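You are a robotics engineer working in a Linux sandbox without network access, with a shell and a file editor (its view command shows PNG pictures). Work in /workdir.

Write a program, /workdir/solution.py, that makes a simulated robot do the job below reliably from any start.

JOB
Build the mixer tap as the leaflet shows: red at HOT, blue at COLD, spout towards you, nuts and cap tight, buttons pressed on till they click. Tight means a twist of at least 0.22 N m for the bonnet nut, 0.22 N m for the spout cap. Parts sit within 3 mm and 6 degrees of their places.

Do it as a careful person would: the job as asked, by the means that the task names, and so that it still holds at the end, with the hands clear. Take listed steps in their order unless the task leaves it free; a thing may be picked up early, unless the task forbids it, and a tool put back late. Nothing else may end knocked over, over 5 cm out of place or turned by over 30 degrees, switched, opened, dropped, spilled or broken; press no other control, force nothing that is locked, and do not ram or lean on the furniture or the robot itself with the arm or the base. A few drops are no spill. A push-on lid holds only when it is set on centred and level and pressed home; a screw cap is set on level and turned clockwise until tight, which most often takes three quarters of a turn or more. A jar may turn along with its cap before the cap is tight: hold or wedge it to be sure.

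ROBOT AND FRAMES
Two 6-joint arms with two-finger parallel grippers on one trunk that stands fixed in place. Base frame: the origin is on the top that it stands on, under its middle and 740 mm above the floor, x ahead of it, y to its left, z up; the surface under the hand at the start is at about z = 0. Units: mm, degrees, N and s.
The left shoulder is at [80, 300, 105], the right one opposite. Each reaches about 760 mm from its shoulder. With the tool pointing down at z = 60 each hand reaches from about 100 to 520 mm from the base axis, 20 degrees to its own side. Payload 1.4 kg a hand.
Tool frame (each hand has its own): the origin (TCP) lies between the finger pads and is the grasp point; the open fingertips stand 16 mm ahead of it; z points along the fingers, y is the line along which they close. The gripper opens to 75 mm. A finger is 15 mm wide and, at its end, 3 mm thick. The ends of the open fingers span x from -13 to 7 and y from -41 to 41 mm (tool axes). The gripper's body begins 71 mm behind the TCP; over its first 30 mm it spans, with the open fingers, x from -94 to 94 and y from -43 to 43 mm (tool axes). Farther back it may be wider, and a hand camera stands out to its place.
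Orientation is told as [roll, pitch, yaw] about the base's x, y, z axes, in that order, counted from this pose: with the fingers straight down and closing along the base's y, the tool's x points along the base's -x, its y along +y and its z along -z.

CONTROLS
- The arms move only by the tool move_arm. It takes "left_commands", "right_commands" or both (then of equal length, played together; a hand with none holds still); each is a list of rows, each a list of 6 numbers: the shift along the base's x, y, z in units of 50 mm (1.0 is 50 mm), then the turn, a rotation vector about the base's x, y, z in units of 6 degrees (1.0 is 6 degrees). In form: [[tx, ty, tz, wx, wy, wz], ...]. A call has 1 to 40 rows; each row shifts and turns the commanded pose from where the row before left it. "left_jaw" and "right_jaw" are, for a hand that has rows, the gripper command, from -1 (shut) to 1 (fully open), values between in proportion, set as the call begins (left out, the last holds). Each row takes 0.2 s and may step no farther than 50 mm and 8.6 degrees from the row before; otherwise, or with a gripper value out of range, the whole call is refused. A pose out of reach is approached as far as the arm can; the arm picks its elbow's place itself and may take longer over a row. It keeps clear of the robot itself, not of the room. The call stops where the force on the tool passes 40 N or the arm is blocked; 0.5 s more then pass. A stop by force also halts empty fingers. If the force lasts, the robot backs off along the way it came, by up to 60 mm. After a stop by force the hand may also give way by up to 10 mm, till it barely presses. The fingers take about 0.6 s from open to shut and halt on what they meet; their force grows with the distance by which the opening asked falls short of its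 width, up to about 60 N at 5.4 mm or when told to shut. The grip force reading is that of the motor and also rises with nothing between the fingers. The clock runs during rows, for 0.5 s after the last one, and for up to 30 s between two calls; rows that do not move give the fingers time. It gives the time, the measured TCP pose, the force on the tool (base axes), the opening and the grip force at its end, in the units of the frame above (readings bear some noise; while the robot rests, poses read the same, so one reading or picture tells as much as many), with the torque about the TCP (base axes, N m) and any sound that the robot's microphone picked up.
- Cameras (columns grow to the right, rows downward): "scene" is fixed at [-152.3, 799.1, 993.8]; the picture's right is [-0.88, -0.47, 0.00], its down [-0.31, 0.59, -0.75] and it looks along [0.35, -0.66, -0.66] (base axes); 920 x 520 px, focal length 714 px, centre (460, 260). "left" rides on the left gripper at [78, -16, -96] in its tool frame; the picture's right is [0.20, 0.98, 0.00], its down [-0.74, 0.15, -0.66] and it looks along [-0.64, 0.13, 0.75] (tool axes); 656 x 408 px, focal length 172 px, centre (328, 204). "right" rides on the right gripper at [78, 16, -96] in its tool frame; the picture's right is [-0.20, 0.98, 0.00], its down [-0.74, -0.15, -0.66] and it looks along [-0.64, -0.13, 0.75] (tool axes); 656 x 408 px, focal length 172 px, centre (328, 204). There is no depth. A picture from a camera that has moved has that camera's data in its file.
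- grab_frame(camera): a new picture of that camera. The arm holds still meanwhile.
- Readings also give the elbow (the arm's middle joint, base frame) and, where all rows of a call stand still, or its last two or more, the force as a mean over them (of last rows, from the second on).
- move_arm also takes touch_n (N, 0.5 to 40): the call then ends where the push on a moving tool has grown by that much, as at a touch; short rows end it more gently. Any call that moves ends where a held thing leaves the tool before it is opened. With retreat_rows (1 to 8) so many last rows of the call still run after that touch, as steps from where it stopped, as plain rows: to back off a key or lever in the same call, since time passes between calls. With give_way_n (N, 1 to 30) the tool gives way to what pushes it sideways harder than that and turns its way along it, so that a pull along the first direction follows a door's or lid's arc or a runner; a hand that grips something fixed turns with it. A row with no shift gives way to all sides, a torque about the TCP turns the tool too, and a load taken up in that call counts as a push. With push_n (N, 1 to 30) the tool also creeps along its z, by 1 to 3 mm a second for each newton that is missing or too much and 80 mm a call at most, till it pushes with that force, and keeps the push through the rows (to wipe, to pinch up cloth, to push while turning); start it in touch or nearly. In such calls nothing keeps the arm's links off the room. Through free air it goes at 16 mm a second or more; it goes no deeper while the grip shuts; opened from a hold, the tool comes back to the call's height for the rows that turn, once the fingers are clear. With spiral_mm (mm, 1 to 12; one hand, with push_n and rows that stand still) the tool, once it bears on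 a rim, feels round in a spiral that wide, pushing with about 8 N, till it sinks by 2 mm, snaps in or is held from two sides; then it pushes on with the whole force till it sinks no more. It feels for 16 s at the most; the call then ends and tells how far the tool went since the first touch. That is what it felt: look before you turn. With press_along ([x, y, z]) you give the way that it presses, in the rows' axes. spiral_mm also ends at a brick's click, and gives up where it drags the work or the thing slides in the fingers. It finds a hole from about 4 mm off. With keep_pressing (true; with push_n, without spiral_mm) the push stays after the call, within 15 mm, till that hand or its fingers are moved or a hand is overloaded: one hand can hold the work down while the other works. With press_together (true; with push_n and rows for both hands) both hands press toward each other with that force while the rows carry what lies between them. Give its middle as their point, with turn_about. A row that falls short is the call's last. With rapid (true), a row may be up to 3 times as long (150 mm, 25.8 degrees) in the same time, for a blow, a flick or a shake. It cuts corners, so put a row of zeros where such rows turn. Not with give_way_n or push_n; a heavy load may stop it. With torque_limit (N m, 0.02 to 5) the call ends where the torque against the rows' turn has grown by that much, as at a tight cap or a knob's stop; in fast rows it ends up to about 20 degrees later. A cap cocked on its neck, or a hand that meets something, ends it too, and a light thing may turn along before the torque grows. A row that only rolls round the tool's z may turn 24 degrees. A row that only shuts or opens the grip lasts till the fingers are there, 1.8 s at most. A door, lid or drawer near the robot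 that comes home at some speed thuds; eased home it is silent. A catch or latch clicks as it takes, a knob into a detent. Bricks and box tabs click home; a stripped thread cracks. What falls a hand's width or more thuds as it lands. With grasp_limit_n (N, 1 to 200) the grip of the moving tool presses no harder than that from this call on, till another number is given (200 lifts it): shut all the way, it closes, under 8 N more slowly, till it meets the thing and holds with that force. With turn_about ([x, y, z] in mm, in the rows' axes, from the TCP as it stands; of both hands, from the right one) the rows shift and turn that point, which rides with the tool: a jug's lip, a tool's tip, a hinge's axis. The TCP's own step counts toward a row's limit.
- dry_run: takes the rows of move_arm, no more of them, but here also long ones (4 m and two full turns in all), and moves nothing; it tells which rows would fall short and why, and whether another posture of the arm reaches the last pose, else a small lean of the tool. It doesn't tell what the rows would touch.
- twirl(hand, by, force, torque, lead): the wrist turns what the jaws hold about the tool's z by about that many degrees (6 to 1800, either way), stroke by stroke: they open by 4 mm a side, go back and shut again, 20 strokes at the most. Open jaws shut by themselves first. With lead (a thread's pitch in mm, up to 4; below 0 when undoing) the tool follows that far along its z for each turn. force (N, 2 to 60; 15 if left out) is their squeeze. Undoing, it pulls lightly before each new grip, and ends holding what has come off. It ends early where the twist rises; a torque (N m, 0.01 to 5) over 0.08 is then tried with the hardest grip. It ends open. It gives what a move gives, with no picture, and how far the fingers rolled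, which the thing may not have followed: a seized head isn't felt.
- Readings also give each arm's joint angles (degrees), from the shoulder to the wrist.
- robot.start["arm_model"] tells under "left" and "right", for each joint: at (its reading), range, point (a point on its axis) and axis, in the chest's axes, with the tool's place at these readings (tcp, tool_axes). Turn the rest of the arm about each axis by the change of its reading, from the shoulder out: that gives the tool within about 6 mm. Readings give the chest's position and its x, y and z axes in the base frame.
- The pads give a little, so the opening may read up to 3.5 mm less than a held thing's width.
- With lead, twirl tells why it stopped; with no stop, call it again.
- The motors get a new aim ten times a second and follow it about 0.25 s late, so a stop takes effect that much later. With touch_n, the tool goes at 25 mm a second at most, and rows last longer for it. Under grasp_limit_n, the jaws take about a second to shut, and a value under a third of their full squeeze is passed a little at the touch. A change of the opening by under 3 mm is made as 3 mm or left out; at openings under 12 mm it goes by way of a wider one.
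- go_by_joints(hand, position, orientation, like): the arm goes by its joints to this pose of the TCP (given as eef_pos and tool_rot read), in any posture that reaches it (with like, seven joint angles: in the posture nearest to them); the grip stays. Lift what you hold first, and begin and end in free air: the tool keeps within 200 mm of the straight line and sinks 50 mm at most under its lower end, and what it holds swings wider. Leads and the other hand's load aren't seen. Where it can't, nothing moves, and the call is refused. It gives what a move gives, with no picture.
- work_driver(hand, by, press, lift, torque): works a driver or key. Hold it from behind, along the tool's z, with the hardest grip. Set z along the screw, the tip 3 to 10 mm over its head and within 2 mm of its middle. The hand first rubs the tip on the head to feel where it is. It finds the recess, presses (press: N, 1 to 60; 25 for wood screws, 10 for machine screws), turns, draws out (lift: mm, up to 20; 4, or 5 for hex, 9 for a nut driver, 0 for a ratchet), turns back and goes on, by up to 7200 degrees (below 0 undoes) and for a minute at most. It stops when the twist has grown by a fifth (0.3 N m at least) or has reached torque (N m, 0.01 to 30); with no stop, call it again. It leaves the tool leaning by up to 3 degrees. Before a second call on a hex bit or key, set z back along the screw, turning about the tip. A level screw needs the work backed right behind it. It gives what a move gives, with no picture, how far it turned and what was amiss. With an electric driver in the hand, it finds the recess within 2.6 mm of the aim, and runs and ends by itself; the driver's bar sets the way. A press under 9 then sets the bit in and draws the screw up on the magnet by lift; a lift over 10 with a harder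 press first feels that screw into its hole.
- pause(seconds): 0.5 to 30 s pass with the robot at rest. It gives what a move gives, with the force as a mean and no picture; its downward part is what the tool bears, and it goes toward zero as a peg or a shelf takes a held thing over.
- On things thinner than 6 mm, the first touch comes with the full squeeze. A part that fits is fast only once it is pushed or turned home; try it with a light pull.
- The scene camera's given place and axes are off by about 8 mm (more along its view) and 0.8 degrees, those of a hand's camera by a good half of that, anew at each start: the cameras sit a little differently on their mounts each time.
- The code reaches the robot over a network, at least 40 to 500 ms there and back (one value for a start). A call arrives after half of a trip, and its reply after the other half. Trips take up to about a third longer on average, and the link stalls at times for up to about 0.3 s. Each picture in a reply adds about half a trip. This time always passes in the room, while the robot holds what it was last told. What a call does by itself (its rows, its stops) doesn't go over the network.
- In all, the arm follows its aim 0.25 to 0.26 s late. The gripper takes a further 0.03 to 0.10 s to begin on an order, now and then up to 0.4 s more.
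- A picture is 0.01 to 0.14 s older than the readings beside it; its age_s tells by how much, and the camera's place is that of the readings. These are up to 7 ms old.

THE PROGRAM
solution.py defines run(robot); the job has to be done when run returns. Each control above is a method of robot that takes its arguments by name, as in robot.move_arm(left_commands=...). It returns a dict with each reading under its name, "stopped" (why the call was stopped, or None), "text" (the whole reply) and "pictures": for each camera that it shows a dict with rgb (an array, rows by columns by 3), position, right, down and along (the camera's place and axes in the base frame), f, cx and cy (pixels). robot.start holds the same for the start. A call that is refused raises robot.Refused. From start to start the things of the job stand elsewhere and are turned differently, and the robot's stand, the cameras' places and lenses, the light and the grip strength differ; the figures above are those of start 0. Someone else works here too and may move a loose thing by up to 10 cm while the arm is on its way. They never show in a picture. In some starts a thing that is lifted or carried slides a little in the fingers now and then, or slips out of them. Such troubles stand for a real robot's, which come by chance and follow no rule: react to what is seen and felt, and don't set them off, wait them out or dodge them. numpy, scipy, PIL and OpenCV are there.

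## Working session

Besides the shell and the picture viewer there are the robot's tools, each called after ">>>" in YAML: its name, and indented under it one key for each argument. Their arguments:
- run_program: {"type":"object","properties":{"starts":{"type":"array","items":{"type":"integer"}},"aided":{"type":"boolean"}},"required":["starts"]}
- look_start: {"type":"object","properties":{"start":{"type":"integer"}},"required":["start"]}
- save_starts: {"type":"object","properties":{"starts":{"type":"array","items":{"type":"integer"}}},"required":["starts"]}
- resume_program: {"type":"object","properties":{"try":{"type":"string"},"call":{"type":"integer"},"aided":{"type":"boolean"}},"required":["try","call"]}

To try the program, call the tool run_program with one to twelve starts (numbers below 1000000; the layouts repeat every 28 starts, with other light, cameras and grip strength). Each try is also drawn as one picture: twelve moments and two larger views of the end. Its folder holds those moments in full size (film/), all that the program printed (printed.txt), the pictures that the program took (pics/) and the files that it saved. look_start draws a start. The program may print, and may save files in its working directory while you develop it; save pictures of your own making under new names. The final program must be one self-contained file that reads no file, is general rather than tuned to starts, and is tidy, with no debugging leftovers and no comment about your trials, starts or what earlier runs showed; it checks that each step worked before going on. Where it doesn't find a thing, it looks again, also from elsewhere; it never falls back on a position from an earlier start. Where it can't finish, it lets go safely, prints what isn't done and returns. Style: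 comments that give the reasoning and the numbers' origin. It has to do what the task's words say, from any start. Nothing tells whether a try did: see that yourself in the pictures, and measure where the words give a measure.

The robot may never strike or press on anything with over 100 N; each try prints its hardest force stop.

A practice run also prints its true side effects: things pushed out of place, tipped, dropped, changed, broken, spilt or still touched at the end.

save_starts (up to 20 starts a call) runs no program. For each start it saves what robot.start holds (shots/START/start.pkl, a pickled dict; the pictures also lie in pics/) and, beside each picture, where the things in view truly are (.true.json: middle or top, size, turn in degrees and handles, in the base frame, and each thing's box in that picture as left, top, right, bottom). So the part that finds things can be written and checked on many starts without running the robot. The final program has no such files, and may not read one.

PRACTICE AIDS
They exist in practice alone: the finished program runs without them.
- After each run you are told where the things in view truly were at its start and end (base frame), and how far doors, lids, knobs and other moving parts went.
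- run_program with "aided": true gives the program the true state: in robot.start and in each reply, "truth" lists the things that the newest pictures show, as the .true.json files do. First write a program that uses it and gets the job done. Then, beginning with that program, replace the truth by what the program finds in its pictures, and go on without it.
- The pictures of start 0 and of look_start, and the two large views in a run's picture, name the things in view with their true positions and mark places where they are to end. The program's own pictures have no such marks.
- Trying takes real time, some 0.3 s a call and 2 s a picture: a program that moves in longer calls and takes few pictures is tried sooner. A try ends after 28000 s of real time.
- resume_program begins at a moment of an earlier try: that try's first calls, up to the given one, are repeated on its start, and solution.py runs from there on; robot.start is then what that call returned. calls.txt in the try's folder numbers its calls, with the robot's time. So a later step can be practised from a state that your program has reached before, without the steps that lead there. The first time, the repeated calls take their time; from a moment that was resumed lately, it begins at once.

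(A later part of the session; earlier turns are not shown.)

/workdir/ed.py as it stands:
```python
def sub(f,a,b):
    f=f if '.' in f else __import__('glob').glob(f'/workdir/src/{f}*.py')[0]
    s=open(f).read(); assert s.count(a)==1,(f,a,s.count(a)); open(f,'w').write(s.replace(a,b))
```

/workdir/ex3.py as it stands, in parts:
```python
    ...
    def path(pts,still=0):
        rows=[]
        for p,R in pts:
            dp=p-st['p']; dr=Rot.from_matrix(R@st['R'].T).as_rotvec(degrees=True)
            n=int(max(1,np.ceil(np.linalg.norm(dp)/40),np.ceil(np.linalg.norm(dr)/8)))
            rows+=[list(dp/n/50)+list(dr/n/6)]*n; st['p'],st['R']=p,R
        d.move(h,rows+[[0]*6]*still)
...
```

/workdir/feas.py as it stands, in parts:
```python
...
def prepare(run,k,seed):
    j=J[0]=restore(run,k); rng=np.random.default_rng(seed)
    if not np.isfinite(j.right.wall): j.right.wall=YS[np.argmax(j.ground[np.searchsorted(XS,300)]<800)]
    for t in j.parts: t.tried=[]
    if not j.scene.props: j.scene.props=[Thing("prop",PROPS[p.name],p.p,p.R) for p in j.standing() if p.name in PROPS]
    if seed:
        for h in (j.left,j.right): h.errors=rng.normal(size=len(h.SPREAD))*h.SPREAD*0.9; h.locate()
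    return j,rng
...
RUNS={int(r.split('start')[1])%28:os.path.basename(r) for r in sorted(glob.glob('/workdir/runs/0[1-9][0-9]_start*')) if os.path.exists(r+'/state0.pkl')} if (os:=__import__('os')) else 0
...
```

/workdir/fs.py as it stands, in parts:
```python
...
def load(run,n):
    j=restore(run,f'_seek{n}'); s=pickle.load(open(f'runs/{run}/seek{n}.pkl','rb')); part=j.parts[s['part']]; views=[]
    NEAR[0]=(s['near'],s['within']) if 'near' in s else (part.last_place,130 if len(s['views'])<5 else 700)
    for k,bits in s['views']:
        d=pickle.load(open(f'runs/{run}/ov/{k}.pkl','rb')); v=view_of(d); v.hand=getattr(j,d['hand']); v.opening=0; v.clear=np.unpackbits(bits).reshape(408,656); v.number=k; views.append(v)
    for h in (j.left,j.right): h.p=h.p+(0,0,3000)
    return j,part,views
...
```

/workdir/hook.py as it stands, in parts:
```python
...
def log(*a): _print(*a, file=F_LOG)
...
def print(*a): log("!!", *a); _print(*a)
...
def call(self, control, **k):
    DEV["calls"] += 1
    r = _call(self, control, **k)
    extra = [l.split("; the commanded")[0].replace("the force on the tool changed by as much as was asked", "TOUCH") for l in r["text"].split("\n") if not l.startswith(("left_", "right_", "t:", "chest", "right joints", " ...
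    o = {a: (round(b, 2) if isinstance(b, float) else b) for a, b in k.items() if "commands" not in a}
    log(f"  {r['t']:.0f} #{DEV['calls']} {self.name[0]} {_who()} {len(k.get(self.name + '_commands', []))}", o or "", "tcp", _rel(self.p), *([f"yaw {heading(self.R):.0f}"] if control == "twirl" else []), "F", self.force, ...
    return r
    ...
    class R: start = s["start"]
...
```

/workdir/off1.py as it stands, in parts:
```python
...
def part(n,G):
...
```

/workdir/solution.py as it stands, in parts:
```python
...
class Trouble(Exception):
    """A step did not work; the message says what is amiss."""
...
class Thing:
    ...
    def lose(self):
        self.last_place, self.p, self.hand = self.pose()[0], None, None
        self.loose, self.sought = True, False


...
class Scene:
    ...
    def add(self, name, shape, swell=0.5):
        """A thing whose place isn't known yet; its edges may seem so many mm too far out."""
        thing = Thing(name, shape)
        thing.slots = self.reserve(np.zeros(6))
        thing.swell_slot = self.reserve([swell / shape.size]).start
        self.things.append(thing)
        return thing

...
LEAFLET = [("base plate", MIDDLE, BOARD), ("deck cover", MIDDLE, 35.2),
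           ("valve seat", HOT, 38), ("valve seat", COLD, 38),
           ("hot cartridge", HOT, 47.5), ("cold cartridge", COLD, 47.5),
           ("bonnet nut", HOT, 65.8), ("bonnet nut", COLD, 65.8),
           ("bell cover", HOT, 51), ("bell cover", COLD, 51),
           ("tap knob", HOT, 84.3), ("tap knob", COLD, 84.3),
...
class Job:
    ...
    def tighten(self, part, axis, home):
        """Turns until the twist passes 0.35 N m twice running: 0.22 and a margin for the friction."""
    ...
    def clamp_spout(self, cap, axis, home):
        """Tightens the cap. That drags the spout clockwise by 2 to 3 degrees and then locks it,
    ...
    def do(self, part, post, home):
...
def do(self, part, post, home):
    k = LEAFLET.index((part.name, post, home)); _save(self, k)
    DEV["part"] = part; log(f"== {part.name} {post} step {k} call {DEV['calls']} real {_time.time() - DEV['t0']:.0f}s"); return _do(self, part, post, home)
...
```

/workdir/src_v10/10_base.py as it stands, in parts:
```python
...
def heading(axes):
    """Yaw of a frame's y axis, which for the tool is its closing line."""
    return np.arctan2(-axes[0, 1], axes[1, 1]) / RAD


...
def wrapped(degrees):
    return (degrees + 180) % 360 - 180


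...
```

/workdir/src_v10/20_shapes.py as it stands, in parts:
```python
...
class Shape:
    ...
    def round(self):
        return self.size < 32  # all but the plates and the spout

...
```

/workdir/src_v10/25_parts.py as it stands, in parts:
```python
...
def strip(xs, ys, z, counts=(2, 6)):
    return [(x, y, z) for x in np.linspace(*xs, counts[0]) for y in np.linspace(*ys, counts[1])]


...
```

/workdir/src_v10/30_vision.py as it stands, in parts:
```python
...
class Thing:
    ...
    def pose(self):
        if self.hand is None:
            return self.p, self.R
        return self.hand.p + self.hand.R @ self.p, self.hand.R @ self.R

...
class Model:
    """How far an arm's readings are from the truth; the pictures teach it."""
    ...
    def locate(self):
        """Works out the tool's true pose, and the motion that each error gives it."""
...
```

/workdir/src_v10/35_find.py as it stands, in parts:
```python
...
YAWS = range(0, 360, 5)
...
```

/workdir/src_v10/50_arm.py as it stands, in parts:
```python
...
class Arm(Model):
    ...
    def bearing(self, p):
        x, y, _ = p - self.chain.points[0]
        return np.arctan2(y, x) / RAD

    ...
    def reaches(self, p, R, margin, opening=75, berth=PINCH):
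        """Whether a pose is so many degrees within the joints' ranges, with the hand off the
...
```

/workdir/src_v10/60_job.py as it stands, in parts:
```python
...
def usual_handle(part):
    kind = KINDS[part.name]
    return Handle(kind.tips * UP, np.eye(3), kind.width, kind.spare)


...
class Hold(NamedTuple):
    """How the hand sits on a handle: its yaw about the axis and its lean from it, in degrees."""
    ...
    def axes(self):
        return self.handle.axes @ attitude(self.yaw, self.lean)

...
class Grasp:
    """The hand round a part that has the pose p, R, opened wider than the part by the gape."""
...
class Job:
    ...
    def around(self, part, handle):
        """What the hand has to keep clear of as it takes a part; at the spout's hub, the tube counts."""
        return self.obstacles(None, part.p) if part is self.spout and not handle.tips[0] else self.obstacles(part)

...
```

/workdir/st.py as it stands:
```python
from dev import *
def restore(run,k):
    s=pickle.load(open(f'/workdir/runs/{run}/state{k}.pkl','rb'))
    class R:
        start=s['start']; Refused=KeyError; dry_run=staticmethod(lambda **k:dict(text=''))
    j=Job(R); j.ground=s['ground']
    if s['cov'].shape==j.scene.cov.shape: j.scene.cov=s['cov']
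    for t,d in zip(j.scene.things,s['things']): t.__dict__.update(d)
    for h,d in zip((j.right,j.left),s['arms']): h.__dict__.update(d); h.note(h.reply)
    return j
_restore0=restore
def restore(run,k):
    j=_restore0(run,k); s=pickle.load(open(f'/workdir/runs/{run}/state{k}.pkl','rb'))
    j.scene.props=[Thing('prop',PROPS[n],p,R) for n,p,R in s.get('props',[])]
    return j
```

```bash
cd /workdir && cat src/35_find.py src/40_room.py
```

```text
# ---------------------------------------------------------------------------- finding

# The part of the table that the arms reach, as a grid of cells.
CELL, CORNER = 2.0, np.array([40.0, -580.0])
XS, YS = np.arange(CORNER[0], 720, CELL), np.arange(CORNER[1], 440, CELL)
GRID = np.stack(np.meshgrid(XS, YS, indexing="ij"), -1)
ROBOT_FRONT = 100  # x up to which the robot's own plates and pole stand, mostly unseen

# Middle and half width of each colour, as logarithms of brightness, red/green and blue/green,
# all counted from those of the table's wood: that takes out the light and the camera's cast.
COLOURS = {
    "wood": ((-0.2, 0, 0), (0.8, 0.08, 0.15)),
    "teak": ((-0.7, 0.12, 0.07), (0.3, 0.09, 0.15)),
    "dark": ((-0.8, -0.16, 0.3), (0.55, 0.12, 0.17)),
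    "pale": ((0.3, -0.16, 0.28), (0.65, 0.1, 0.14)),
    "white": ((0.6, -0.16, 0.28), (0.4, 0.1, 0.14)),
    "brass": ((-0.3, 0.1, -0.95), (0.9, 0.25, 0.65)),
    "red": ((-0.6, 0.9, 0.1), (0.8, 0.55, 0.45)),
    "blue": ((-0.5, -0.55, 0.9), (0.8, 0.5, 0.45)),
}


# The headings to try for a thing that is round, that has two like ends, or neither.
ROUND, LONG, POINTED = (0,), tuple(range(0, 180, 4)), tuple(range(0, 360, 4))
YAWS = range(0, 360, 5)
OVER = turn([0, 180, 0])


def slants(*rings):
    """Rotations that tip a thing over by so many degrees, each towards so many sides."""
    return [turn(tip * side) for tip, count in rings for side in circle(1, 0, count=count)]


def tumbles(headings):
    """The attitudes to try for a thing that has fallen."""
    if headings == ROUND:
        return slants((0, 1), (20, 6), (40, 12), (65, 16), (90, 24), (120, 16), (150, 8), (180, 1))
    if headings == LONG:
        return [tip @ turn(angle * UP) for tip in slants((0, 1), (12, 8), (25, 12), (40, 12)) for angle in LONG[::2]]
    return [turn(angle * UP) @ turn([0, dip, 0]) @ turn([roll, 0, 0])
            for angle in range(0, 360, 6) for roll in range(-150, 151, 30)
            for dip in -11 * np.cos(roll * RAD) + np.array([-21, -14, -7, 0, 7, 14])]


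def at_height(xy, z):
    return np.concatenate([xy, np.full(xy.shape[:-1] + (1,), z)], -1)


class Search:
    """Looks for things in several pictures at once: first by colour, then by their edges."""

    def __init__(self, scene, views):
        self.scene, self.views, self.layers, self.maps = scene, views, {}, {}
        self.heed = {view: view.clear for view in views}  # the pixels whose colour counts
        self.novel = {}                                   # and those whose edges do
        for view in views:
            if view.tint is None:
                view.tint = self.tint(view).astype(np.float16)

    @staticmethod
    def tint(view):
        """A picture's colours, counted from the commonest warm colour on the table."""
        logs = np.log(cv2.GaussianBlur(view.rgb.astype(np.float32), (0, 0), 0.7) + 4)
        tint = cv2.transform(logs, np.array([[1 / 3] * 3, [1, -1, 0], [0, -1, 1]]))
        spots = at_height(GRID[40:230:5, 60:-90:5].reshape(-1, 2), 0)
        uv = view.project(spots[view.inside(spots)])[None]
        seen = sample(tint, uv)[0][sample(view.clear, uv)[0] > 0] if uv.size else np.zeros((0, 3))
        seen = seen[seen[:, 2] < -0.28]
        if len(seen) < 30:
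            return np.full_like(tint, 9)
        some = seen[::len(seen) // 200 + 1]
        crowd = np.exp(-(((some[:, None] - some) / (0.25, 0.04, 0.07)) ** 2).sum(2)).sum(1)
        alike = (np.abs(seen - some[crowd.argmax()]) < (0.4, 0.08, 0.15)).all(1)
        return tint - np.median(seen[alike], 0)

    def looks(self, colour, points):
        """For each picture: how much some points have the colour, and how well they are seen."""
        points = points.astype(np.float32)
        middle, width = np.array(COLOURS[colour], np.float32)
        for view in self.views:
            if (view, colour) not in self.maps:
                distance = (((view.tint - middle) / width) ** 2).sum(2)
                self.maps[view, colour] = (255 / (1 + distance ** 3)).astype(np.uint8)
            local = (points - view.eye.astype(np.float32)) @ view.axes.astype(np.float32)
            depth = np.maximum(local[..., 2:], 1)
            uv = local[..., :2] / depth * view.focal + view.centre
            yield (sample(self.maps[view, colour], uv) / np.float32(255),
                   sample(self.heed[view], uv) * (250 ** 2 / (local * local).sum(2)) ** 1.5)

    def share(self, colour, points):
        """The same as a mean over the pictures, the nearer ones counting for more."""
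        looks = list(self.looks(colour, points))
        return sum(a * b for a, b in looks) / (sum(b for _, b in looks) + 0.02)

    def layer(self, colour, z):
        key = colour, round(z / 2) * 2
        if key not in self.layers:
            self.layers[key] = self.share(colour, at_height(GRID, key[1]))
        return self.layers[key]

    def by_colour(self, shape, z, attitudes, area, count=8):
        """The likeliest poses of a shape with its origin at height z: (score, p, R)."""
        best, which = np.zeros(GRID.shape[:2], np.float32), np.zeros(GRID.shape[:2], int)
        for number, R in enumerate(attitudes):
            score = np.zeros_like(best)
            for colour, point, weight in shape.skin:
                x, y, up = R @ point
                move = np.array([[1, 0, -round(y / CELL)], [0, 1, -round(x / CELL)]], np.float32)
                score += weight * cv2.warpAffine(self.layer(colour, z + up), move, best.shape[::-1],
                                                 flags=cv2.INTER_NEAREST)
            which[score > best] = number
            best = np.maximum(best, score)
        best = cv2.GaussianBlur(best, (0, 0), 0.7) * area
        peaks = np.argwhere((best == cv2.dilate(best, np.ones((11, 11)))) & (best > 0.08))
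        peaks = sorted(map(tuple, peaks), key=lambda cell: -best[cell])[:count]
        return [(best[cell], np.r_[GRID[cell], z], attitudes[which[cell]]) for cell in peaks]

    def by_edges(self, shape, p, R, turns):
        """The pose near by at which the shape's edges are met best: (score, p, R)."""
        others = [t for t in self.scene.known() if t.hand is None] + [Thing("guess", shape, p, R)]
        sights = []
        for view in sorted(self.views, key=lambda view: np.linalg.norm(view.eye - p))[:7]:
            marks = shape.edges((view.eye - p) @ R)
            points = marks[:, :3] @ R.T + p
            shown = ~self.scene.hidden(points, view, others)
            shown &= sample(view.clear, view.project(points)[None])[0] > 0
            if shown.sum() > 0.25 * len(marks):
                normals = view.normals(points[shown], marks[shown, 3:6] @ R.T)[1]
                weight = shown.mean() * (250 / np.linalg.norm(view.eye - p)) ** 2
                sights.append((view, points[shown] - p, normals, weight))
        best = (0.0, p, 0.0)
        for step, count in ((1.5, 4), (0.5, 2)) if sights else ():
            steps = np.arange(-count, count + 1) * step
            places = best[1] + at_height(np.stack(np.meshgrid(steps, steps), -1).reshape(-1, 2), 0)
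            for angle in best[2] + (steps / 2 if turns else np.zeros(1)):
                score = sum(weight * view.agreement(view.project(
                    places[:, None] + offsets @ turn(angle * UP).T), normals).mean(1)
                    for view, offsets, normals, weight in sights)
                score = score / (sum(sight[3] for sight in sights) + 0.1)
                if score.max() > best[0]:
                    best = (score.max(), places[score.argmax()], angle)
        return best[0], best[1], turn(best[2] * UP) @ R

    def candidates(self, shape, z, attitudes, area):
        """Poses that both colour and edges speak for, the best first: (colour, edges, p, R)."""
        found = [(colour, *self.by_edges(shape, p, R, len(attitudes) > 1))
                 for colour, p, R in self.by_colour(shape, z, attitudes, area)]
        return sorted(found, key=lambda guess: -guess[0] ** 0.5 * guess[1])

    def fallen(self, shape, attitudes, near, within, heights):
        """The best pose for a shape that may lie anyhow on a relief: (share of edges met, p, R)."""
        known = relief([thing for thing in self.scene.known() if thing.hand is None])
        # The leaflet, down to its foot, and the walls: nothing rests on them.
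        steep = (cv2.dilate(np.uint8(heights > np.maximum(known, 45)), disc(30)) > 0) & (heights > known)
        heights = heights * ~steep
        for view in self.views:
            self.heed[view] = view.clear * self.before_table(view, steep)
            self.novel[view] = self.heed[view] * self.unexplained(view)

        def best(guesses, count):
            nudged = [(colour, *self.nudge(Thing("guess", shape, p, R))) for colour, p, R in guesses]
            nudged = sorted(nudged, key=lambda guess: -guess[0] ** 0.3 * guess[1])[:count]
            found = [(colour, *self.refine(guess)) for colour, _, guess in nudged]
            return [(colour, score, p, R) for colour, score, p, R in found
                    if p[2] + shape.lowest(R) > -4 and gap(shape, p, R, heights) < 5]

        found = best(self.in_space(shape, attitudes, near, within, known + 999 * steep, heights), 30)
        # The edges pull from a few pixels only, so the best guesses are tried turned a little.
        little = shape.middle, [turn(angle * axis) for axis in np.eye(3) for angle in (-20, -10, -4, 4, 10, 20)]
        # The spout's hub has most of its edges and fits either way up; only the tube tells.
        over = HUB / 2 * UP, [turn(angle * UP) @ turn([roll, 0, 0]) for angle in range(-20, 21, 4) for roll in (0, 180)]
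        for pivot, turns in (little, over, little) if shape is SHAPES["spout"] else (little, little):
            found = sorted(found, key=lambda guess: -guess[0] ** 0.3 * guess[1])[:4]
            found += best([(colour, p + (R - R @ by) @ pivot, R @ by) for colour, _, p, R in found for by in turns], 12)
        _, score, p, R = max(found, key=lambda guess: guess[0] ** 0.3 * guess[1], default=(0, 0, None, None))
        return self.either_end(shape, p, R, heights) if score > 0.4 and shape.round else (score, p, R)

    def either_end(self, shape, p, R, heights):
        """Fits a round shape both ways up and gives the better: (share of edges met, p, R).

        On the bare table it cannot stand tilted, and the wrong way up it would seem to float."""
        middle, half = p + shape.top / 2 * R[:, 2], shape.top / 2
        flat = (abs(R[2, 2]) > 0.8 and p[2] + shape.lowest(R) < 8
                and not under(heights, middle + circle(shape.cloud[:, 0].max() - 1, 0)).any())
        if flat:
            middle, R = np.r_[middle[:2], half], np.eye(3)
        guesses = [Thing("guess", shape, middle - half * axes[:, 2], axes) for axes in (R, R @ OVER)]
        found = [self.refine(self.nudge(guess)[1] if flat else guess, tilts=not flat) for guess in guesses]
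        floats = [flat * (p[2] + shape.lowest(R)) for _, p, R in found]
        best = np.argmax([fit[0] / (1 + (height / 6) ** 2) for fit, height in zip(found, floats)])
        return found[best][0], found[best][1] - floats[best] * UP, found[best][2]

    @staticmethod
    def before_table(view, steep):
        """Which pixels have the table for a background."""
        pixels = np.stack(np.meshgrid(*map(np.arange, view.clear.shape[::-1])), -1)
        rays = at_height(pixels - view.centre, view.focal) @ view.axes.T
        feet = view.eye - rays * view.eye[2] / np.minimum(rays[..., 2:], -1)
        return (rays[..., 2] < -1) & ~under(steep, feet)

    def unexplained(self, view):
        """Which pixels are not on an edge of a thing that is known."""
        novel = np.ones_like(view.clear)
        for thing, marks in self.scene.in_sight(view).items():
            if thing.hand is None:
                points, along = marks[:, :3] @ thing.R.T + thing.p, 2.5 * marks[:, 3:6] @ thing.R.T
                strokes = view.project(np.stack([points - along, points + along], 1))
                cv2.polylines(novel, list((strokes * 16).round().astype(np.int32)), False, 0, 2, shift=4)
        return novel

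    def in_space(self, shape, attitudes, near, within, taken, heights):
        """As by_colour, but at all heights above what is taken, resting on a relief: (score, p, R)."""
        step = np.clip(shape.size / 4, 2.5, 5)
        skin = [(colour, point - shape.middle, weight) for colour, point, weight in shape.flesh]
        pad = int(max(np.linalg.norm(point) for _, point, _ in skin) / step) + 2
        low = np.r_[np.clip(near[:2] - within, (60, -480), (600, 350)), 0]
        high = np.r_[np.clip(near[:2] + within, (110, -430), (650, 400)), 135]
        ranges = [a + step * np.arange(-pad, (b - a) // step + pad) for a, b in zip(low, high)]
        cells = np.stack(np.meshgrid(*ranges, indexing="ij"), -1)
        free = cells[..., 2] > under(taken, cells[:, :, :1]) - 2
        space = {colour: np.array([self.share(colour, slab) for slab in cells]) * free
                 for colour in {colour for colour, _, _ in skin}}
        inner = (slice(pad, -pad),) * 3
        cells, found = cells[inner], []
        borne = under(cv2.dilate(heights, disc(min(shape.size, 60))), cells[:, :, :1])
        for R in attitudes:
            score = np.zeros(cells.shape[:3], np.float32)
            for colour, point, weight in skin:
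                first = pad + (R @ point / step).round().astype(int)
                score += np.float32(weight) * space[colour][tuple(map(slice, first, first + score.shape))]
            drop = R[2] @ shape.middle - shape.lowest(R)
            score *= (cells[..., 2] > drop - step) & (cells[..., 2] < borne + drop + step)
            for _ in range(6):
                cell = np.unravel_index(score.argmax(), score.shape)
                found.append((score[cell], cells[cell] - R @ shape.middle, R))
                score[tuple(slice(max(0, k - 5), k + 6) for k in cell)] = 0
        found = [guess for guess in found if guess[0] > 0.1 and gap(shape, *guess[1:], heights) < 12]
        return sorted(found, key=lambda guess: -guess[0])[:500]

    def sight(self, guess):
        """The edge samples of a guess that the four nearest pictures should show."""
        others = [thing for thing in self.scene.known() if thing.hand is None] + [guess]
        middle, sight = guess.middle(), {}
        for view in sorted(self.views, key=lambda view: (not view.inside(middle),
                                                         np.linalg.norm(view.eye - middle)))[:4]:
            marks = guess.shape.edges((view.eye - guess.p) @ guess.R)
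            points = marks[:, :3] @ guess.R.T + guess.p
            shown = ~self.scene.hidden(points, view, others)
            shown &= sample(view.clear, view.project(points)[None])[0] > 0
            if shown.sum() > 6:
                sight[view] = marks[shown]
        return sight

    def nudge(self, guess):
        """Shifts a guess by up to 10 mm to where it meets most edges that are unexplained."""
        steps = np.arange(-10, 10.1, 1.25)
        shifts = np.stack(np.meshgrid(steps, steps, steps), -1).reshape(-1, 3)
        score, count = np.zeros(len(shifts)), 0.3 * len(guess.shape.marks)
        for view, marks in self.sight(guess).items():
            points, uv, normals = Scene.drawn(guess, marks, view)
            moves = view.project(points.mean(0) + shifts) - view.project(points.mean(0))
            reach = min(int(np.abs(moves).max()) + 1, 25)
            uv = uv + np.stack(np.meshgrid(*[np.arange(-reach, reach + 1.0)] * 2), -1).reshape(-1, 1, 2)
            chart = (view.agreement(uv, normals) * sample(self.novel[view], uv)).sum(1)
            score += sample(chart.reshape(2 * reach + 1, -1), moves[None] + reach)[0]
            count += len(marks)
        score *= guess.p[2] + shifts[:, 2] + guess.shape.lowest(guess.R) > -3
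        guess.p = guess.p + shifts[score.argmax()]
        return score.max() / count, guess

    def refine(self, guess, tilts=True):
        """Slides and turns a guess on to the pictures' nearest edges: (share of edges met, p, R)."""
        shape = guess.shape
        stiffness = np.diag(np.r_[1, 1, 1, np.full(3, (shape.size * RAD) ** 2 if tilts else 1e9)])
        for reaches in ((4, 3, 3), (2.5, 2, 2, 1.5)):
            sight = self.sight(guess)
            for reach in reaches:
                middle, matrix, vector = guess.middle(), stiffness.copy(), np.zeros(6)
                for view, marks in sight.items():
                    points, uv, normals = Scene.drawn(guess, marks, view)
                    off, trust = view.nearest_edges(uv, normals, reach)
                    pulls = view.pulls(points, normals) @ free_twists(middle)
                    weight = trust / (1 + (off / (0.4 * reach)) ** 2)
                    matrix, vector = matrix + (pulls.T * weight) @ pulls, vector + (pulls.T * weight) @ off
                step = np.linalg.solve(matrix, vector)
                guess.R = turn(step[3:]) @ guess.R
                guess.p = middle + step[:3] - guess.R @ shape.middle
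        met, count = 0, 0.3 * len(shape.marks)
        for view, marks in self.sight(guess).items():
            novel = sample(self.novel[view], Scene.drawn(guess, marks, view)[1][None])[0] > 0
            met += novel.any() and novel.sum() * self.scene.support(guess, marks[novel], view)
            count += (novel.sum() + len(marks)) / 2
        return met / count, guess.p, guess.R


# ---------------------------------------------------------------------------- obstacles

WALL = 200  # what asks for a higher lift than this is a wall


def outline(points):
    """The cells' polygon under some points, as OpenCV draws it with four fraction bits."""
    return cv2.convexHull(((points[:, :2] - CORNER) / CELL * 16)[:, ::-1].round().astype(np.int32))


def disc(radius):
    cells = np.arange(-int(radius / CELL), int(radius / CELL) + 1) * CELL
    return (np.hypot(*np.meshgrid(cells, cells)) <= radius + 0.5).astype(np.uint8)


def relief(things, ground=None, apart_from=None):
    """The height of the things' tops over each cell, but for solids near an upright axis."""
    heights = np.zeros(GRID.shape[:2], np.float32) if ground is None else ground.copy()
    for thing, solid in ((thing, solid) for thing in things for solid in thing.shape.solids):
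        corners = solid.corners @ thing.R.T + thing.p
        if apart_from is None or np.linalg.norm(corners[:, :2] - apart_from[:2], axis=1).max() > 33:
            cells = cv2.fillConvexPoly(np.zeros(heights.shape, np.uint8), outline(corners), 1, shift=4) > 0
            top = corners[:, 2].max()
            if thing.name in PLATES and 3 < slant(thing.R) < 60:  # it leans on something
                top = thing.p[2] + (thing.shape.top - (GRID[cells] - thing.p[:2]) @ thing.R[:2, 2]) / thing.R[2, 2]
            heights[cells] = np.maximum(heights[cells], top)
    return heights


def under(heights, points):
    """The values of a map (or of several) under some points."""
    cells = np.clip(((points[..., :2] - CORNER) / CELL).round().astype(int), 0, (len(XS) - 1, len(YS) - 1))
    return heights[..., cells[..., 0], cells[..., 1]]


def gap(shape, p, R, heights):
    """How far a shape with the pose p, R floats above a relief."""
    points = shape.cloud @ R.T + p
    return (points[:, 2] - under(heights, points)).min()


def furniture(search, things):
    """Heights of all that is not a part, wherever no picture shows the table's wood, and the
    y of the wall on the right."""
    looks = list(search.looks("wood", at_height(GRID, 0)))
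    seen = sum(weight > 0.03 for _, weight in looks)
    wood = np.max([share * (weight > 0.03) for share, weight in looks], 0) > 0.4
    wood = cv2.morphologyEx(wood.astype(np.uint8), cv2.MORPH_CLOSE, disc(3)) > 0
    parts = cv2.dilate(relief(things), disc(14)) > 0
    other = cv2.morphologyEx((~wood & ~parts & (seen > 0)).astype(np.uint8), cv2.MORPH_OPEN, disc(5))
    heights = 40 * other.astype(np.float32)  # the pads and plates that lie about are lower
    # Walls stand 10 mm beyond the table's right and back edges.
    right = YS[np.argmax(wood[(XS > 130) & (XS < 480)].mean(0) > 0.4)]
    back = XS[::-1][np.argmax(wood[::-1, (YS > 130) & (YS < 330)].mean(1) > 0.4)]
    heights[(GRID[..., 0] > back) | (GRID[..., 1] < right)] = 0
    heights[(GRID[..., 0] > back + 10) | (GRID[..., 1] < right - 10)] = 900
    # The leaflet covers the table from its foot to the back, and leans back by 0.64 mm a mm.
    covered = ~wood[(XS > back - 90) & (XS < back - 30)]
    span = cv2.morphologyEx((covered.mean(0) > 0.8).astype(np.uint8), cv2.MORPH_OPEN, np.ones((80, 1)))
    span = (span.ravel() > 0) & (YS > right) & (YS < 250)
    if span.any():
        foot = XS[::-1][np.argmax(wood[::-1, span].mean(1) > 0.5)]
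        slope = np.clip(8 + (XS - foot) / 0.64, 0, 270) * (XS > foot)
        heights[:, span] = np.maximum(heights[:, span] * (XS <= foot)[:, None], slope[:, None])
    for y in (300, -300):  # the arms' own bases; Arm.reaches keeps clear of what is higher
        heights[np.linalg.norm(GRID - (60, y), axis=2) < 42] = 60
    return relief(search.scene.props, heights), right - 10


class Obstacles:
    """A height map, grown by several margins, that clouds of points are tried against."""
    MARGINS = (0, 2, 5, 9, 15)

    def __init__(self, heights):
        self.heights = heights
        grown = [cv2.dilate(heights, disc(margin)) for margin in self.MARGINS]
        self.grown = np.array([h + margin * 0.7 * (h > 0) for h, margin in zip(grown, self.MARGINS)])

    def lifts(self, points):
        """For each margin: how far the points would have to rise to keep it."""
        return (under(self.grown, points) - points[:, 2]).max(1)

    def clearance(self, points):
        """The widest margin that the points keep, or -1 if they touch something."""
        return max([-1] + [m for m, lift in zip(self.MARGINS, self.lifts(points)) if lift <= 0])
```

```bash
cd /workdir && cat build.py; grep -H -v -e "^The tap is built" -e "^Trouble" runs/0[12-9][0-9]_*/printed.txt | grep -v "No picture" | cut -c1-200 | tail -40; grep -h "^Trouble" runs/0[23][0-9]_*/printed.txt | sed 's/\[.*\]//' | grep -v purpose | sort | uniq -c | sort -rn | head -50
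```

```text
import glob,re,sys
s=''.join(open(f).read() for f in sorted(glob.glob('/workdir/src/[0-9]*.py')))
s=re.sub(r'\bF\(([-0-9.]+)\)',r'\1',s)
for f in sys.argv[1:]: s+=open(f).read()
compile(s,'solution.py','exec'); open('/workdir/solution.py','w').write(s)
runs/024_start162/printed.txt:Leaving out a viewpoint: the right hand finds no way to [ 230. -300.  160.].
runs/024_start162/printed.txt:Leaving out a viewpoint: the right hand finds no way to [ 230. -300.  160.].
runs/024_start162/printed.txt:Leaving out a viewpoint: the right hand finds no way to [ 230. -300.  160.].
runs/024_start162/printed.txt:Leaving out a viewpoint: the right hand finds no way to [ 230. -300.  160.].
runs/024_start162/printed.txt:Leaving out a viewpoint: the right hand finds no way to [ 230. -300.  160.].
runs/024_start162/printed.txt:Leaving out a viewpoint: the right hand finds no way to [ 230. -300.  160.].
runs/024_start162/printed.txt:Leaving out a viewpoint: the right hand finds no way to [ 230. -300.  160.].
runs/024_start162/printed.txt:Leaving out a viewpoint: the right hand finds no way to [ 230. -300.  160.].
runs/024_start162/printed.txt:Leaving out a viewpoint: the right hand finds no way to [ 230. -300.  160.].
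runs/024_start162/printed.txt:Leaving out a viewpoint: the right hand finds no way to [ 230. -300.  160.].
runs/024_start162/printed.txt:Leaving out a viewpoint: the right hand finds no way to [ 230. -300.  160.].
runs/024_start162/printed.txt:Leaving out a viewpoint: the right hand finds no way to [ 230. -300.  160.].
runs/024_start162/printed.txt:Leaving out a viewpoint: the right hand finds no way to [ 230. -300.  160.].
runs/024_start162/printed.txt:Leaving out a viewpoint: the right hand finds no way to [ 230. -300.  160.].
runs/024_start162/printed.txt:Giving up: operands could not be broadcast together with shapes (88,) (88,110,85) .
runs/024_start162/printed.txt:Not done: base plate, deck cover, valve seat, valve seat, hot cartridge, cold cartridge, bonnet nut, bonnet nut, bell cover, bell cover, tap knob, tap knob, hot button, c
runs/024_start165/printed.txt:Giving up: the diverter could not be mounted.
runs/024_start165/printed.txt:Not done: diverter, bearing ring, spout, bearing ring, spout cap.
runs/024_start167/printed.txt:Giving up: the valve seat is nowhere to be seen.
runs/024_start167/printed.txt:Not done: valve seat, valve seat, hot cartridge, cold cartridge, bonnet nut, bonnet nut, bell cover, bell cover, tap knob, tap knob, hot button, cold button, diverter, be
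runs/025_start168/printed.txt:Giving up: the base plate could not be mounted.
runs/025_start168/printed.txt:Not done: base plate, deck cover, valve seat, valve seat, hot cartridge, cold cartridge, bonnet nut, bonnet nut, bell cover, bell cover, tap knob, tap knob, hot button, c
runs/025_start172/printed.txt:Giving up: the base plate could not be mounted.
runs/025_start172/printed.txt:Not done: base plate, deck cover, valve seat, valve seat, hot cartridge, cold cartridge, bonnet nut, bonnet nut, bell cover, bell cover, tap knob, tap knob, hot button, c
runs/025_start174/printed.txt:Giving up: the valve seat is nowhere to be seen.
runs/025_start174/printed.txt:Not done: valve seat, hot cartridge, cold cartridge, bonnet nut, bonnet nut, bell cover, bell cover, tap knob, tap knob, hot button, cold button, diverter, bearing ring, 
runs/025_start179/printed.txt:Giving up: the valve seat could not be mounted.
runs/025_start179/printed.txt:Not done: valve seat, hot cartridge, cold cartridge, bonnet nut, bonnet nut, bell cover, bell cover, tap knob, tap knob, hot button, cold button, diverter, bearing ring, 
runs/025_start182/printed.txt:Giving up: the base plate could not be mounted.
runs/025_start182/printed.txt:Not done: base plate, deck cover, valve seat, valve seat, hot cartridge, cold cartridge, bonnet nut, bonnet nut, bell cover, bell cover, tap knob, tap knob, hot button, c
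runs/026_start172/printed.txt:Giving up: the tap knob is nowhere to be seen.
runs/026_start172/printed.txt:Not done: tap knob, tap knob, hot button, cold button, diverter, bearing ring, spout, bearing ring, spout cap.
runs/026_start175/printed.txt:Giving up: the spout could not be mounted.
runs/026_start175/printed.txt:Not done: spout, bearing ring, spout cap.
runs/026_start182/printed.txt:Giving up: the spout cap could not be mounted.
runs/026_start182/printed.txt:Not done: spout cap.
runs/026_start183/printed.txt:Giving up: the valve seat is nowhere to be seen.
runs/026_start183/printed.txt:Not done: valve seat, hot cartridge, cold cartridge, bonnet nut, bonnet nut, bell cover, bell cover, tap knob, tap knob, hot button, cold button, diverter, bearing ring, 
runs/030_start202/printed.txt:Giving up: the spout cap could not be mounted.
runs/030_start202/printed.txt:Not done: spout cap.
     18 Trouble: the left hand finds no way to .
     11 Trouble: the spout cap is not where it was.
     10 Trouble: neither hand could take the spout cap as it lay.
      9 Trouble: the hand finds no way to mount the base plate.
      9 Trouble: neither hand can take the spout.
      9 Trouble: neither hand can take the diverter.
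      9 Trouble: neither hand can take the base plate.
      8 Trouble: the tap knob is not where it was.
      8 Trouble: the right hand finds no way to .
      6 Trouble: the bonnet nut is not where it should be.
      4 Trouble: the tap knob slipped out of the fingers.
      4 Trouble: the spout slipped out of the fingers.
      4 Trouble: the right hand cannot reach .
      4 Trouble: the deck cover is not where it was.
      4 Trouble: the bell cover is not where it was.
      3 Trouble: the valve seat slipped out of the fingers.
      3 Trouble: the valve seat is not where it was.
      3 Trouble: the right hand was stopped on its way (stopped in row 11 (right hand): the arm was blocked (arm near the robot's body); the commanded pose is now the measured one).
      3 Trouble: the diverter is not where it should be.
      3 Trouble: the bonnet nut is not where it was.
      2 Trouble: the tap knob is not where it should be.
      2 Trouble: the right hand was stopped on its way (stopped in row 10 (right hand): the arm was blocked (arm near the robot's body); the commanded pose is now the measured one).
      2 Trouble: the hot button is not where it was.
      2 Trouble: the cold button is not where it was.
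      2 Trouble: the bell cover slipped out of the fingers.
      2 Trouble: the bearing ring slipped out of the fingers.
      2 Trouble: the base plate slipped out of the fingers.
      2 Trouble: neither hand could take the spout as it lay.
      2 Trouble: neither hand can take the deck cover.
      1 Trouble: the spout is not where it was.
      1 Trouble: the spout does not go down its post.
      1 Trouble: the spout cap slipped out of the fingers.
      1 Trouble: the spout cap is not where it should be.
      1 Trouble: the right hand was stopped on its way (stopped in row 5 (right hand): the force on the tool passed its limit at 50 N (the readings are from after the stop); the commanded pose is now the measured one).
      1 Trouble: the right hand was stopped on its way (stopped in row 26 (right hand): the force on the tool passed its limit at 40 N (the readings are from after the stop); the commanded pose is now the measured one).
      1 Trouble: the right hand was stopped on its way (stopped in row 12 (right hand): the force on the tool passed its limit at 58 N (the readings are from after the stop); the commanded pose is now the measured one).
      1 Trouble: the right hand was stopped on its way (out of reach).
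      1 Trouble: the left hand cannot reach .
      1 Trouble: the hot cartridge slipped out of the fingers.
      1 Trouble: the hot button is not where it should be.
      1 Trouble: the hand finds no way to mount the spout.
      1 Trouble: the fingers did not close on the spout.
      1 Trouble: the diverter slipped out of the fingers.
      1 Trouble: the cold cartridge does not go down its post.
      1 Trouble: the cold button slipped out of the fingers.
      1 Trouble: the cold button is not where it should be.
      1 Trouble: neither hand can take the hot button.
```

```bash
cd /workdir && grep -H -e "too high" -e "no click" -e "off the front" runs/0[12-9][0-9]_*/printed.txt | cut -c1-200 | tail -20; cat chk.py; python3 - <<'E'
import glob,re,numpy as np
# final heights (by vision) of each part against home
rows=[]
for f in sorted(glob.glob('/workdir/runs/0[23][0-9]_*/log.txt')):
    t=open(f).read().strip().split('\n')[-1]
    if not t.startswith('END') or 'tap is built' not in open(f).read(): continue
    z=[float(m.split(',')[2]) for m in re.findall(r'array\(\[([^\]]*)\]',t)]
    if len(z)==19: rows.append(z)
home=np.array([30.6,35.2,38,38,47.5,47.5,65.8,65.8,51,51,84.3,84.3,108.5,108.5,80,51,59.3,91.7,99])
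a=np.array(rows); a[:,[15,17]]=np.sort(a[:,[15,17]],1); a=a-home
np.set_printoptions(suppress=True,precision=1,linewidth=200)
print(len(a)); print(a.min(0)); print(a.max(0))
E
```

```text
# chk.py batch : per run - clicks, last twirls, cartridge/nut heights, troubles
import glob,re,sys
for d in sorted(glob.glob(f'runs/{sys.argv[1]}_start*')):
    T=open(d+'/log.txt').read(); steps=re.split(r'^== ',T,flags=re.M)[1:]; out=[]
    for s in steps:
        name=s.split(' step')[0]; z=re.findall(r'LOOK .*? at \[(.*?)\]',s); z=float(z[-1].split()[2]) if z else -1
        if 'cartridge' in name: out.append(f'c{z:.1f}')
        if 'nut' in name or 'cap' in name:
            tw=[l for l in s.splitlines() if "'lead'" in l]; out.append(f"{name[:1]}{z:.1f}:{len(tw)}"+('T' if len(tw)>1 and all('torque asked' in l for l in tw[-2:]) else '?'))
        if 'button' in name: out.append('click' if 'snap' in s else 'NOCLICK')
    sounds=set(re.findall(r'heard: ([^\n;]{0,25})',T)); F=[abs(float(x)) for m in re.findall(r' F \[(.*?)\]',T) for x in m.split()]
    print(d[-3:],*out,'spout',re.findall(r'SPOUT (\S+)',T)[-1:],sounds,'Fmax',max(F),'seeks',T.count('SEEK'),'!!',T.count('!!')-1,'stop',len(re.findall('blocked|stopped',T)))
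41
[-0.7 -0.9  0.   0.  -1.5 -1.4 -0.4 -0.4 -0.2 -0.3 -0.4 -0.2  0.  -0.1 -0.3 -0.5 -0.5 -0.2 -0.5]
[ 0.6  0.5  0.   0.  -0.4  0.   0.5  0.4  0.5  0.7  1.3  1.   0.4  0.7  1.3  0.7  0.7  0.8  0.1]
```

```bash
cd /workdir && export OMP_NUM_THREADS=1 && cat > e6.py <<'E'
from ed import sub
sub('10','''"""Builds the mixer tap of the leaflet."""
''','''"""Builds the mixer tap of the leaflet.

The parts fit their posts to about a millimetre, but the arms' readings are off by a centimetre
and several degrees. So all work is steered by the hand cameras: every part has a model of its
edges, and each picture refines the parts' poses and the arms' errors together.

Both hands first look over the table. The right one then mounts the parts in the leaflet's
order; what it cannot take as it lies is first moved to the middle of the table, by either hand.
A part that has slipped or been moved is looked for, set upright and taken again.

Lengths are in mm and angles in degrees. A pose is a point p and a matrix R of axes in the base frame.
"""
''')
sub('60','''        self.steps = list(LEAFLET)  # those that are still to do
''','''        self.steps = list(LEAFLET)  # those that are still to do
        self.faults = []            # what is amiss and could not be put right
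''')
sub('60','''            print(f"The {part.name} was pressed with {force} N, but no click was heard.")''',
'''            self.faults.append(f"no click from the {part.name} at {force} N")''')
sub('60','''        print(f"The spout may be {angle:.0f} degrees off the front.")''',
'''        self.faults.append(f"the spout may be {angle:.0f} degrees off the front")''')
sub('60','''        if part.name == "bonnet nut":
            self.tighten(part, axis, home)
        if part.name == "spout cap":
            self.clamp_spout(part, axis, home)
        if abs(part.p[2] - home) > 2.5:
            print(f"The {part.name} sits {part.p[2] - home:.1f} mm too high.")
''','''        elif part.name == "bonnet nut":
            self.tighten(part, axis, home)
        elif part.name == "spout cap":
            self.clamp_spout(part, axis, home)
        elif part.p[2] > home + 2.5:  # 3 mm are allowed; it has to be taken off and set on anew
            part.lose()
            raise Trouble(f"the {part.name} has stuck on its post")
        if abs(part.p[2] - home) > 2.5:
            self.faults.append(f"the {part.name} sits {part.p[2] - home:+.1f} mm off its height")
''')
sub('60','''    if job.steps:
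        print("Not done:", ", ".join(name for name, _, _ in job.steps) + ".")
    else:
        print("The tap is built.")''','''    undone = job.faults + [name for name, _, _ in job.steps]
    print(f"Not done: {', '.join(undone)}." if undone else "The tap is built.")''')
sub('60','''            name, post, home = self.steps[0]
            # Of two like parts, the one that the spout would cover goes first.
            self.do(min((part for part in self.parts if part.name == name and part.loose), key=self.covered), post, home)
''','''            name, post, home = self.steps[0]
            alike = [part for part in self.parts if part.name == name and part.loose]
            self.do(min(alike, key=self.covered), post, home)  # first the one that the spout would cover
''')
E
python3 e6.py; python3 build.py; awk 'length>120{print FILENAME": "FNR": "length": "$0}' solution.py; wc -l solution.py; cat > lint.py <<'E'
import ast,re,collections
s=open('solution.py').read(); t=ast.parse(s)
names=collections.Counter(re.findall(r'[A-Za-z_]\w*',s))
defs=set()
for n in ast.walk(t):
    if isinstance(n,(ast.FunctionDef,ast.ClassDef)): defs.add(n.name)
    if isinstance(n,ast.Name) and isinstance(n.ctx,ast.Store) and n.id.isupper(): defs.add(n.id)
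    if isinstance(n,ast.alias): defs.add(n.asname or n.name)
print('once:',[d for d in defs if names[d]<2])
loads=collections.Counter(n.attr for n in ast.walk(t) if isinstance(n,ast.Attribute) and isinstance(n.ctx,ast.Load))
print('attrs never read:',{n.attr for n in ast.walk(t) if isinstance(n,ast.Attribute) and isinstance(n.ctx,ast.Store) and not loads[n.attr]})
for f in ast.walk(t):
    if isinstance(f,ast.FunctionDef):
        st={n.id for n in ast.walk(f) if isinstance(n,ast.Name) and isinstance(n.ctx,ast.Store)}|{a.arg for a in f.args.args}
        ld={n.id for n in ast.walk(f) if isinstance(n,ast.Name) and isinstance(n.ctx,ast.Load)}
        u=st-ld-{'_','self'}
        if u: print(f.name,u)
E
python3 lint.py; grep -n -i -E "start[0-9 ]|trial|earlier run|debug|TODO|open\(|pickle" solution.py
```

```text
2359 solution.py
once: ['run']
attrs never read: {'force', 'heights'}
1462:        p0, R0 = start or (self.p, self.R)
```

```bash
cd /workdir && export OMP_NUM_THREADS=1 && cat > e7.py <<'E'
from ed import sub
sub('30','''        self.force = np.array(reply[self.name + "_contact_force"])
''','')
sub('40','''        self.heights = heights
''','')
E
python3 e7.py; sed -i 's/"F", self.force,/"F", np.array(r[self.name + "_contact_force"]),/' hook.py; grep -n "\.force\|\.heights" hook.py src/*.py smoke.py feas.py; python3 build.py hook.py && python3 smoke.py 019_start119 2>&1 | tail -5; (python3 feas.py 6,9,14 3 0.15 > fo.txt &  python3 feas.py 6,11,0 5 0.15 > fe.txt; wait); cat fo.txt fe.txt
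```

```text
== spout cap 0.0 step 18 call 755 real 61s
  PLAN right spout cap [ 154.  -348.3   -0. ] -> [ 319.7 -188.4  105.9] cost 10 tips [0. 0. 3.] take 295 0 put 15 0.0 tilt 0 0.3s
!! The tap is built.
END real 63s [('base plate', array([ 0. ,  0. , 30.6])), ('deck cover', array([ 0. ,  0. , 35.2])), ('valve seat', array([  0., 100.,  38.])), ('valve seat', array([  -0.
The tap is built.
6 030_start202 r25 r0 r0 r0 l0,r0 l0,r0 r0 r0 r0 r0 ~,l20,r0 l0,r0 ~,r0 r0 l0,r0 r0 r0 r0 r-5 37s
9 030_start205 r10 r0 r0 r0 l0,r0 l0,r0 r0 r0 r0 r0 l10,r0 l0,r0 r0 r0 l0,r0 r0 r15 r0 r-30,r0 43s
14 030_start210 r25 ~,r0 r0 r0 l0,r0 l0,r0 r0 r0 r5 ~,r0 l25,r0 l0,r0 r0 r0 l0,r0 ~,r0 r0 <<bearing ring [ 157. -300.] neither hand could take the bearing ring as it lay>> r10 41s
6 030_start202 r20 r0 ~,r0 r0 l0,r0 l0,r0 r0 r0 r0 ~,r0 l45,r0 l0,r0 r0 r0 l0,r0 ~,r-5 r0 r0 r-30,r0 37s
11 030_start207 r20 r0 r0 r0 l0,r0 l0,r0 r0 r0 ~,r0 r0 l0,r0 l25,r0 ~,r0 r0 l0,r0 r0 r0 r0 ~,r0 36s
0 026_start168 r30 r0 r0 r0 l0,r0 l0,r0 r0 ~,r0 r0 r0 l0,r0 l5,r0 ~,r0 r-5 l0,r0 r0 r25 r0 r0 40s
```

```bash
cd /workdir && export OMP_NUM_THREADS=1 && cat > t38.py <<'E'
from feas import *
import os
np.set_printoptions(suppress=True,precision=1,linewidth=220)
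j,rng=prepare(RUNS[14],0,3*114); print(j.right.errors[:6],j.right.errors[12:23])
E=[]
for r in sorted(glob.glob('/workdir/runs/0[12-9][0-9]_start*')):
    f=r+'/state12.pkl'
    if os.path.exists(f):
        s=pickle.load(open(f,'rb'))
        if len(s['arms'][0]['errors'])==len(Model.SPREAD): E.append((int(r.split('start')[1]),s['arms'][0]['errors'],s['arms'][1]['errors']))
E=list({e[0]:e for e in E}.values()); pickle.dump(E,open('errs.pkl','wb')); print(len(E))
a=np.array([e[1] for e in E]); print(a.std(0)[:23]); print(np.abs(a).max(0)[:23])
for l in sorted(RUNS):
    j=restore(RUNS[l],0)
    print(l,[(p.name,p.p[:2].round().tolist(),round(np.hypot(p.p[0]-60,abs(p.p[1])-300))) for p in j.parts if p.p is not None and np.hypot(p.p[0]-60,abs(p.p[1])-300)<112])
E
python3 t38.py
```

```text
[ 0.  -0.9 -2.2  1.2 -3.9 -1.5] [-0.  -0.7 -0.7 -1.1 -1.4 -0.  -2.7 -5.8 -0.  -0.2  0.1]
78
[0.6 0.2 0.3 2.1 1.7 2.2 0.1 0.  0.  0.  0.1 0.  0.  0.1 0.2 0.3 0.6 0.  4.9 1.8 1.8 0.2 0.3]
[ 1.3  1.   1.2  5.1  3.4  4.8  0.2  0.1  0.1  0.3  0.1  0.1  0.   0.5  0.6  1.8  1.9  0.  10.6  4.6  4.3  0.5  1.8]
0 []
1 []
2 [('bearing ring', [166.0, -291.0], 106)]
3 []
4 []
5 []
6 [('hot cartridge', [130.0, 220.0], 106), ('spout cap', [147.0, -320.0], 89)]
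7 [('spout cap', [154.0, -348.0], 105)]
8 [('spout cap', [163.0, -274.0], 106)]
9 [('spout cap', [148.0, -329.0], 93)]
10 [('spout cap', [159.0, -316.0], 101)]
11 []
12 [('bearing ring', [163.0, -270.0], 107)]
13 []
14 [('bearing ring', [157.0, -300.0], 97)]
15 []
16 []
17 [('spout cap', [157.0, -314.0], 98)]
18 [('bearing ring', [158.0, -254.0], 108), ('spout cap', [159.0, -351.0], 111)]
19 []
20 [('hot cartridge', [140.0, 240.0], 100), ('spout cap', [167.0, -298.0], 107)]
21 [('bearing ring', [150.0, -235.0], 111)]
22 []
23 []
24 []
25 [('hot cartridge', [139.0, 232.0], 105)]
26 [('spout cap', [163.0, -293.0], 103)]
27 []
```

```bash
cd /workdir && export OMP_NUM_THREADS=1 && cat > t39.py <<'E'
# near-base parts under all real calibrations: is there any hold (lean<=55) for the right hand?
from feas import *
import os
np.set_printoptions(suppress=True,precision=1,linewidth=220)
E=pickle.load(open('errs.pkl','rb'))
for l,k in [tuple(map(int,a.split(':'))) for a in sys.argv[1:]]:
    run=[os.path.basename(r) for r in sorted(glob.glob('/workdir/runs/0[1-9][0-9]_start*')) if int(r.split('start')[1])%28==l and os.path.exists(f'{r}/state{k}.pkl') and os.path.exists(f'{r}/state0.pkl')][-1]
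    j,_=prepare(run,k,0); arm=j.right
    part=min((p for p in j.parts if p.name==LEAFLET[k][0] and p.loose),key=lambda p:np.hypot(p.p[0]-60,p.p[1]+300)); h=usual_handle(part); ob=j.around(part,h)
    G=[]
    for lean in sorted(range(-55,56,5),key=abs):
        for yaw in YAWS:
            hold=Hold(h,yaw,lean)
            if abs(wrapped(heading(part.R@hold.axes())-arm.bearing(part.p)))<=112:
                g=Grasp(arm,part,part.p,part.R,hold,ob)
                if g.fits: G.append(g)
    bad=[]; cnt=[]
    last=[]
    for s,e,_ in E:
        arm.errors=e.copy(); arm.locate()
        ok=lambda g:all(arm.reaches(*p,3,g.opening) for p in (g.pose(),g.pose(g.hover)))
        g=next((g for g in last+G if ok(g)),None)
        if g is None: bad.append((s,e[:6],e[18:21]))
        elif g not in last: last.append(g)
    print(l,run,part.name,part.p,len(G),'bad',len(bad),[(g.hold.lean,g.hold.yaw) for g in last],flush=True)
    for b in bad: print('   ',*b)
E
(python3 t39.py 6:18 14:17 10:18 2:17 12:17 > fo.txt 2>&1 & python3 t39.py 9:18 17:18 26:18 18:17 8:18 > fe.txt 2>&1; wait); cat fo.txt fe.txt
```

```text
6 030_start202 spout cap [ 147.1 -319.9   -0.5] 423 bad 2 [(-35, 325), (-40, 325)]
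    49 [-0.9  0.1  0.6  5.  -0.8  4.2] [10.6  0.  -2.5]
    164 [-0.7  0.5  0.4  4.  -1.4  4.6] [ 8.4 -2.1 -4.3]
14 030_start210 bearing ring [ 157.1 -300.1    0. ] 374 bad 4 [(-5, 320), (-5, 325), (-5, 315), (-20, 325), (-20, 330), (-10, 315)]
    49 [-0.9  0.1  0.6  5.  -0.8  4.2] [10.6  0.  -2.5]
    52 [-0.6  0.4  0.4  3.9 -1.4  4.8] [ 7.6 -2.1 -3.6]
    161 [-0.8  0.3  0.8  5.1 -0.7  4.3] [ 9.8  0.5 -2.7]
    164 [-0.7  0.5  0.4  4.  -1.4  4.6] [ 8.4 -2.1 -4.3]
10 022_start150 spout cap [ 159.7 -315.6   -0.6] 439 bad 0 [(-5, 305), (0, 315), (-10, 305)]
2 025_start170 bearing ring [ 166.2 -290.4    0.1] 316 bad 0 [(0, 320), (0, 325)]
12 025_start180 bearing ring [ 197.1 -350.1    0. ] 377 bad 0 [(0, 20), (0, 25)]
9 030_start205 spout cap [ 148.5 -328.8   -0.5] 453 bad 0 [(-35, 330), (-40, 330)]
17 026_start185 spout cap [ 157.4 -313.8   -0.6] 440 bad 0 [(-5, 310), (0, 315), (-35, 320)]
26 030_start222 spout cap [ 163.  -293.2   -0.6] 384 bad 0 [(0, 325), (0, 320), (-5, 320)]
18 030_start214 bearing ring [ 158.2 -254.     0. ] 188 bad 0 [(0, 340), (0, 345)]
8 022_start148 spout cap [ 163.4 -273.8   -0.6] 306 bad 0 [(0, 330), (0, 335)]
```

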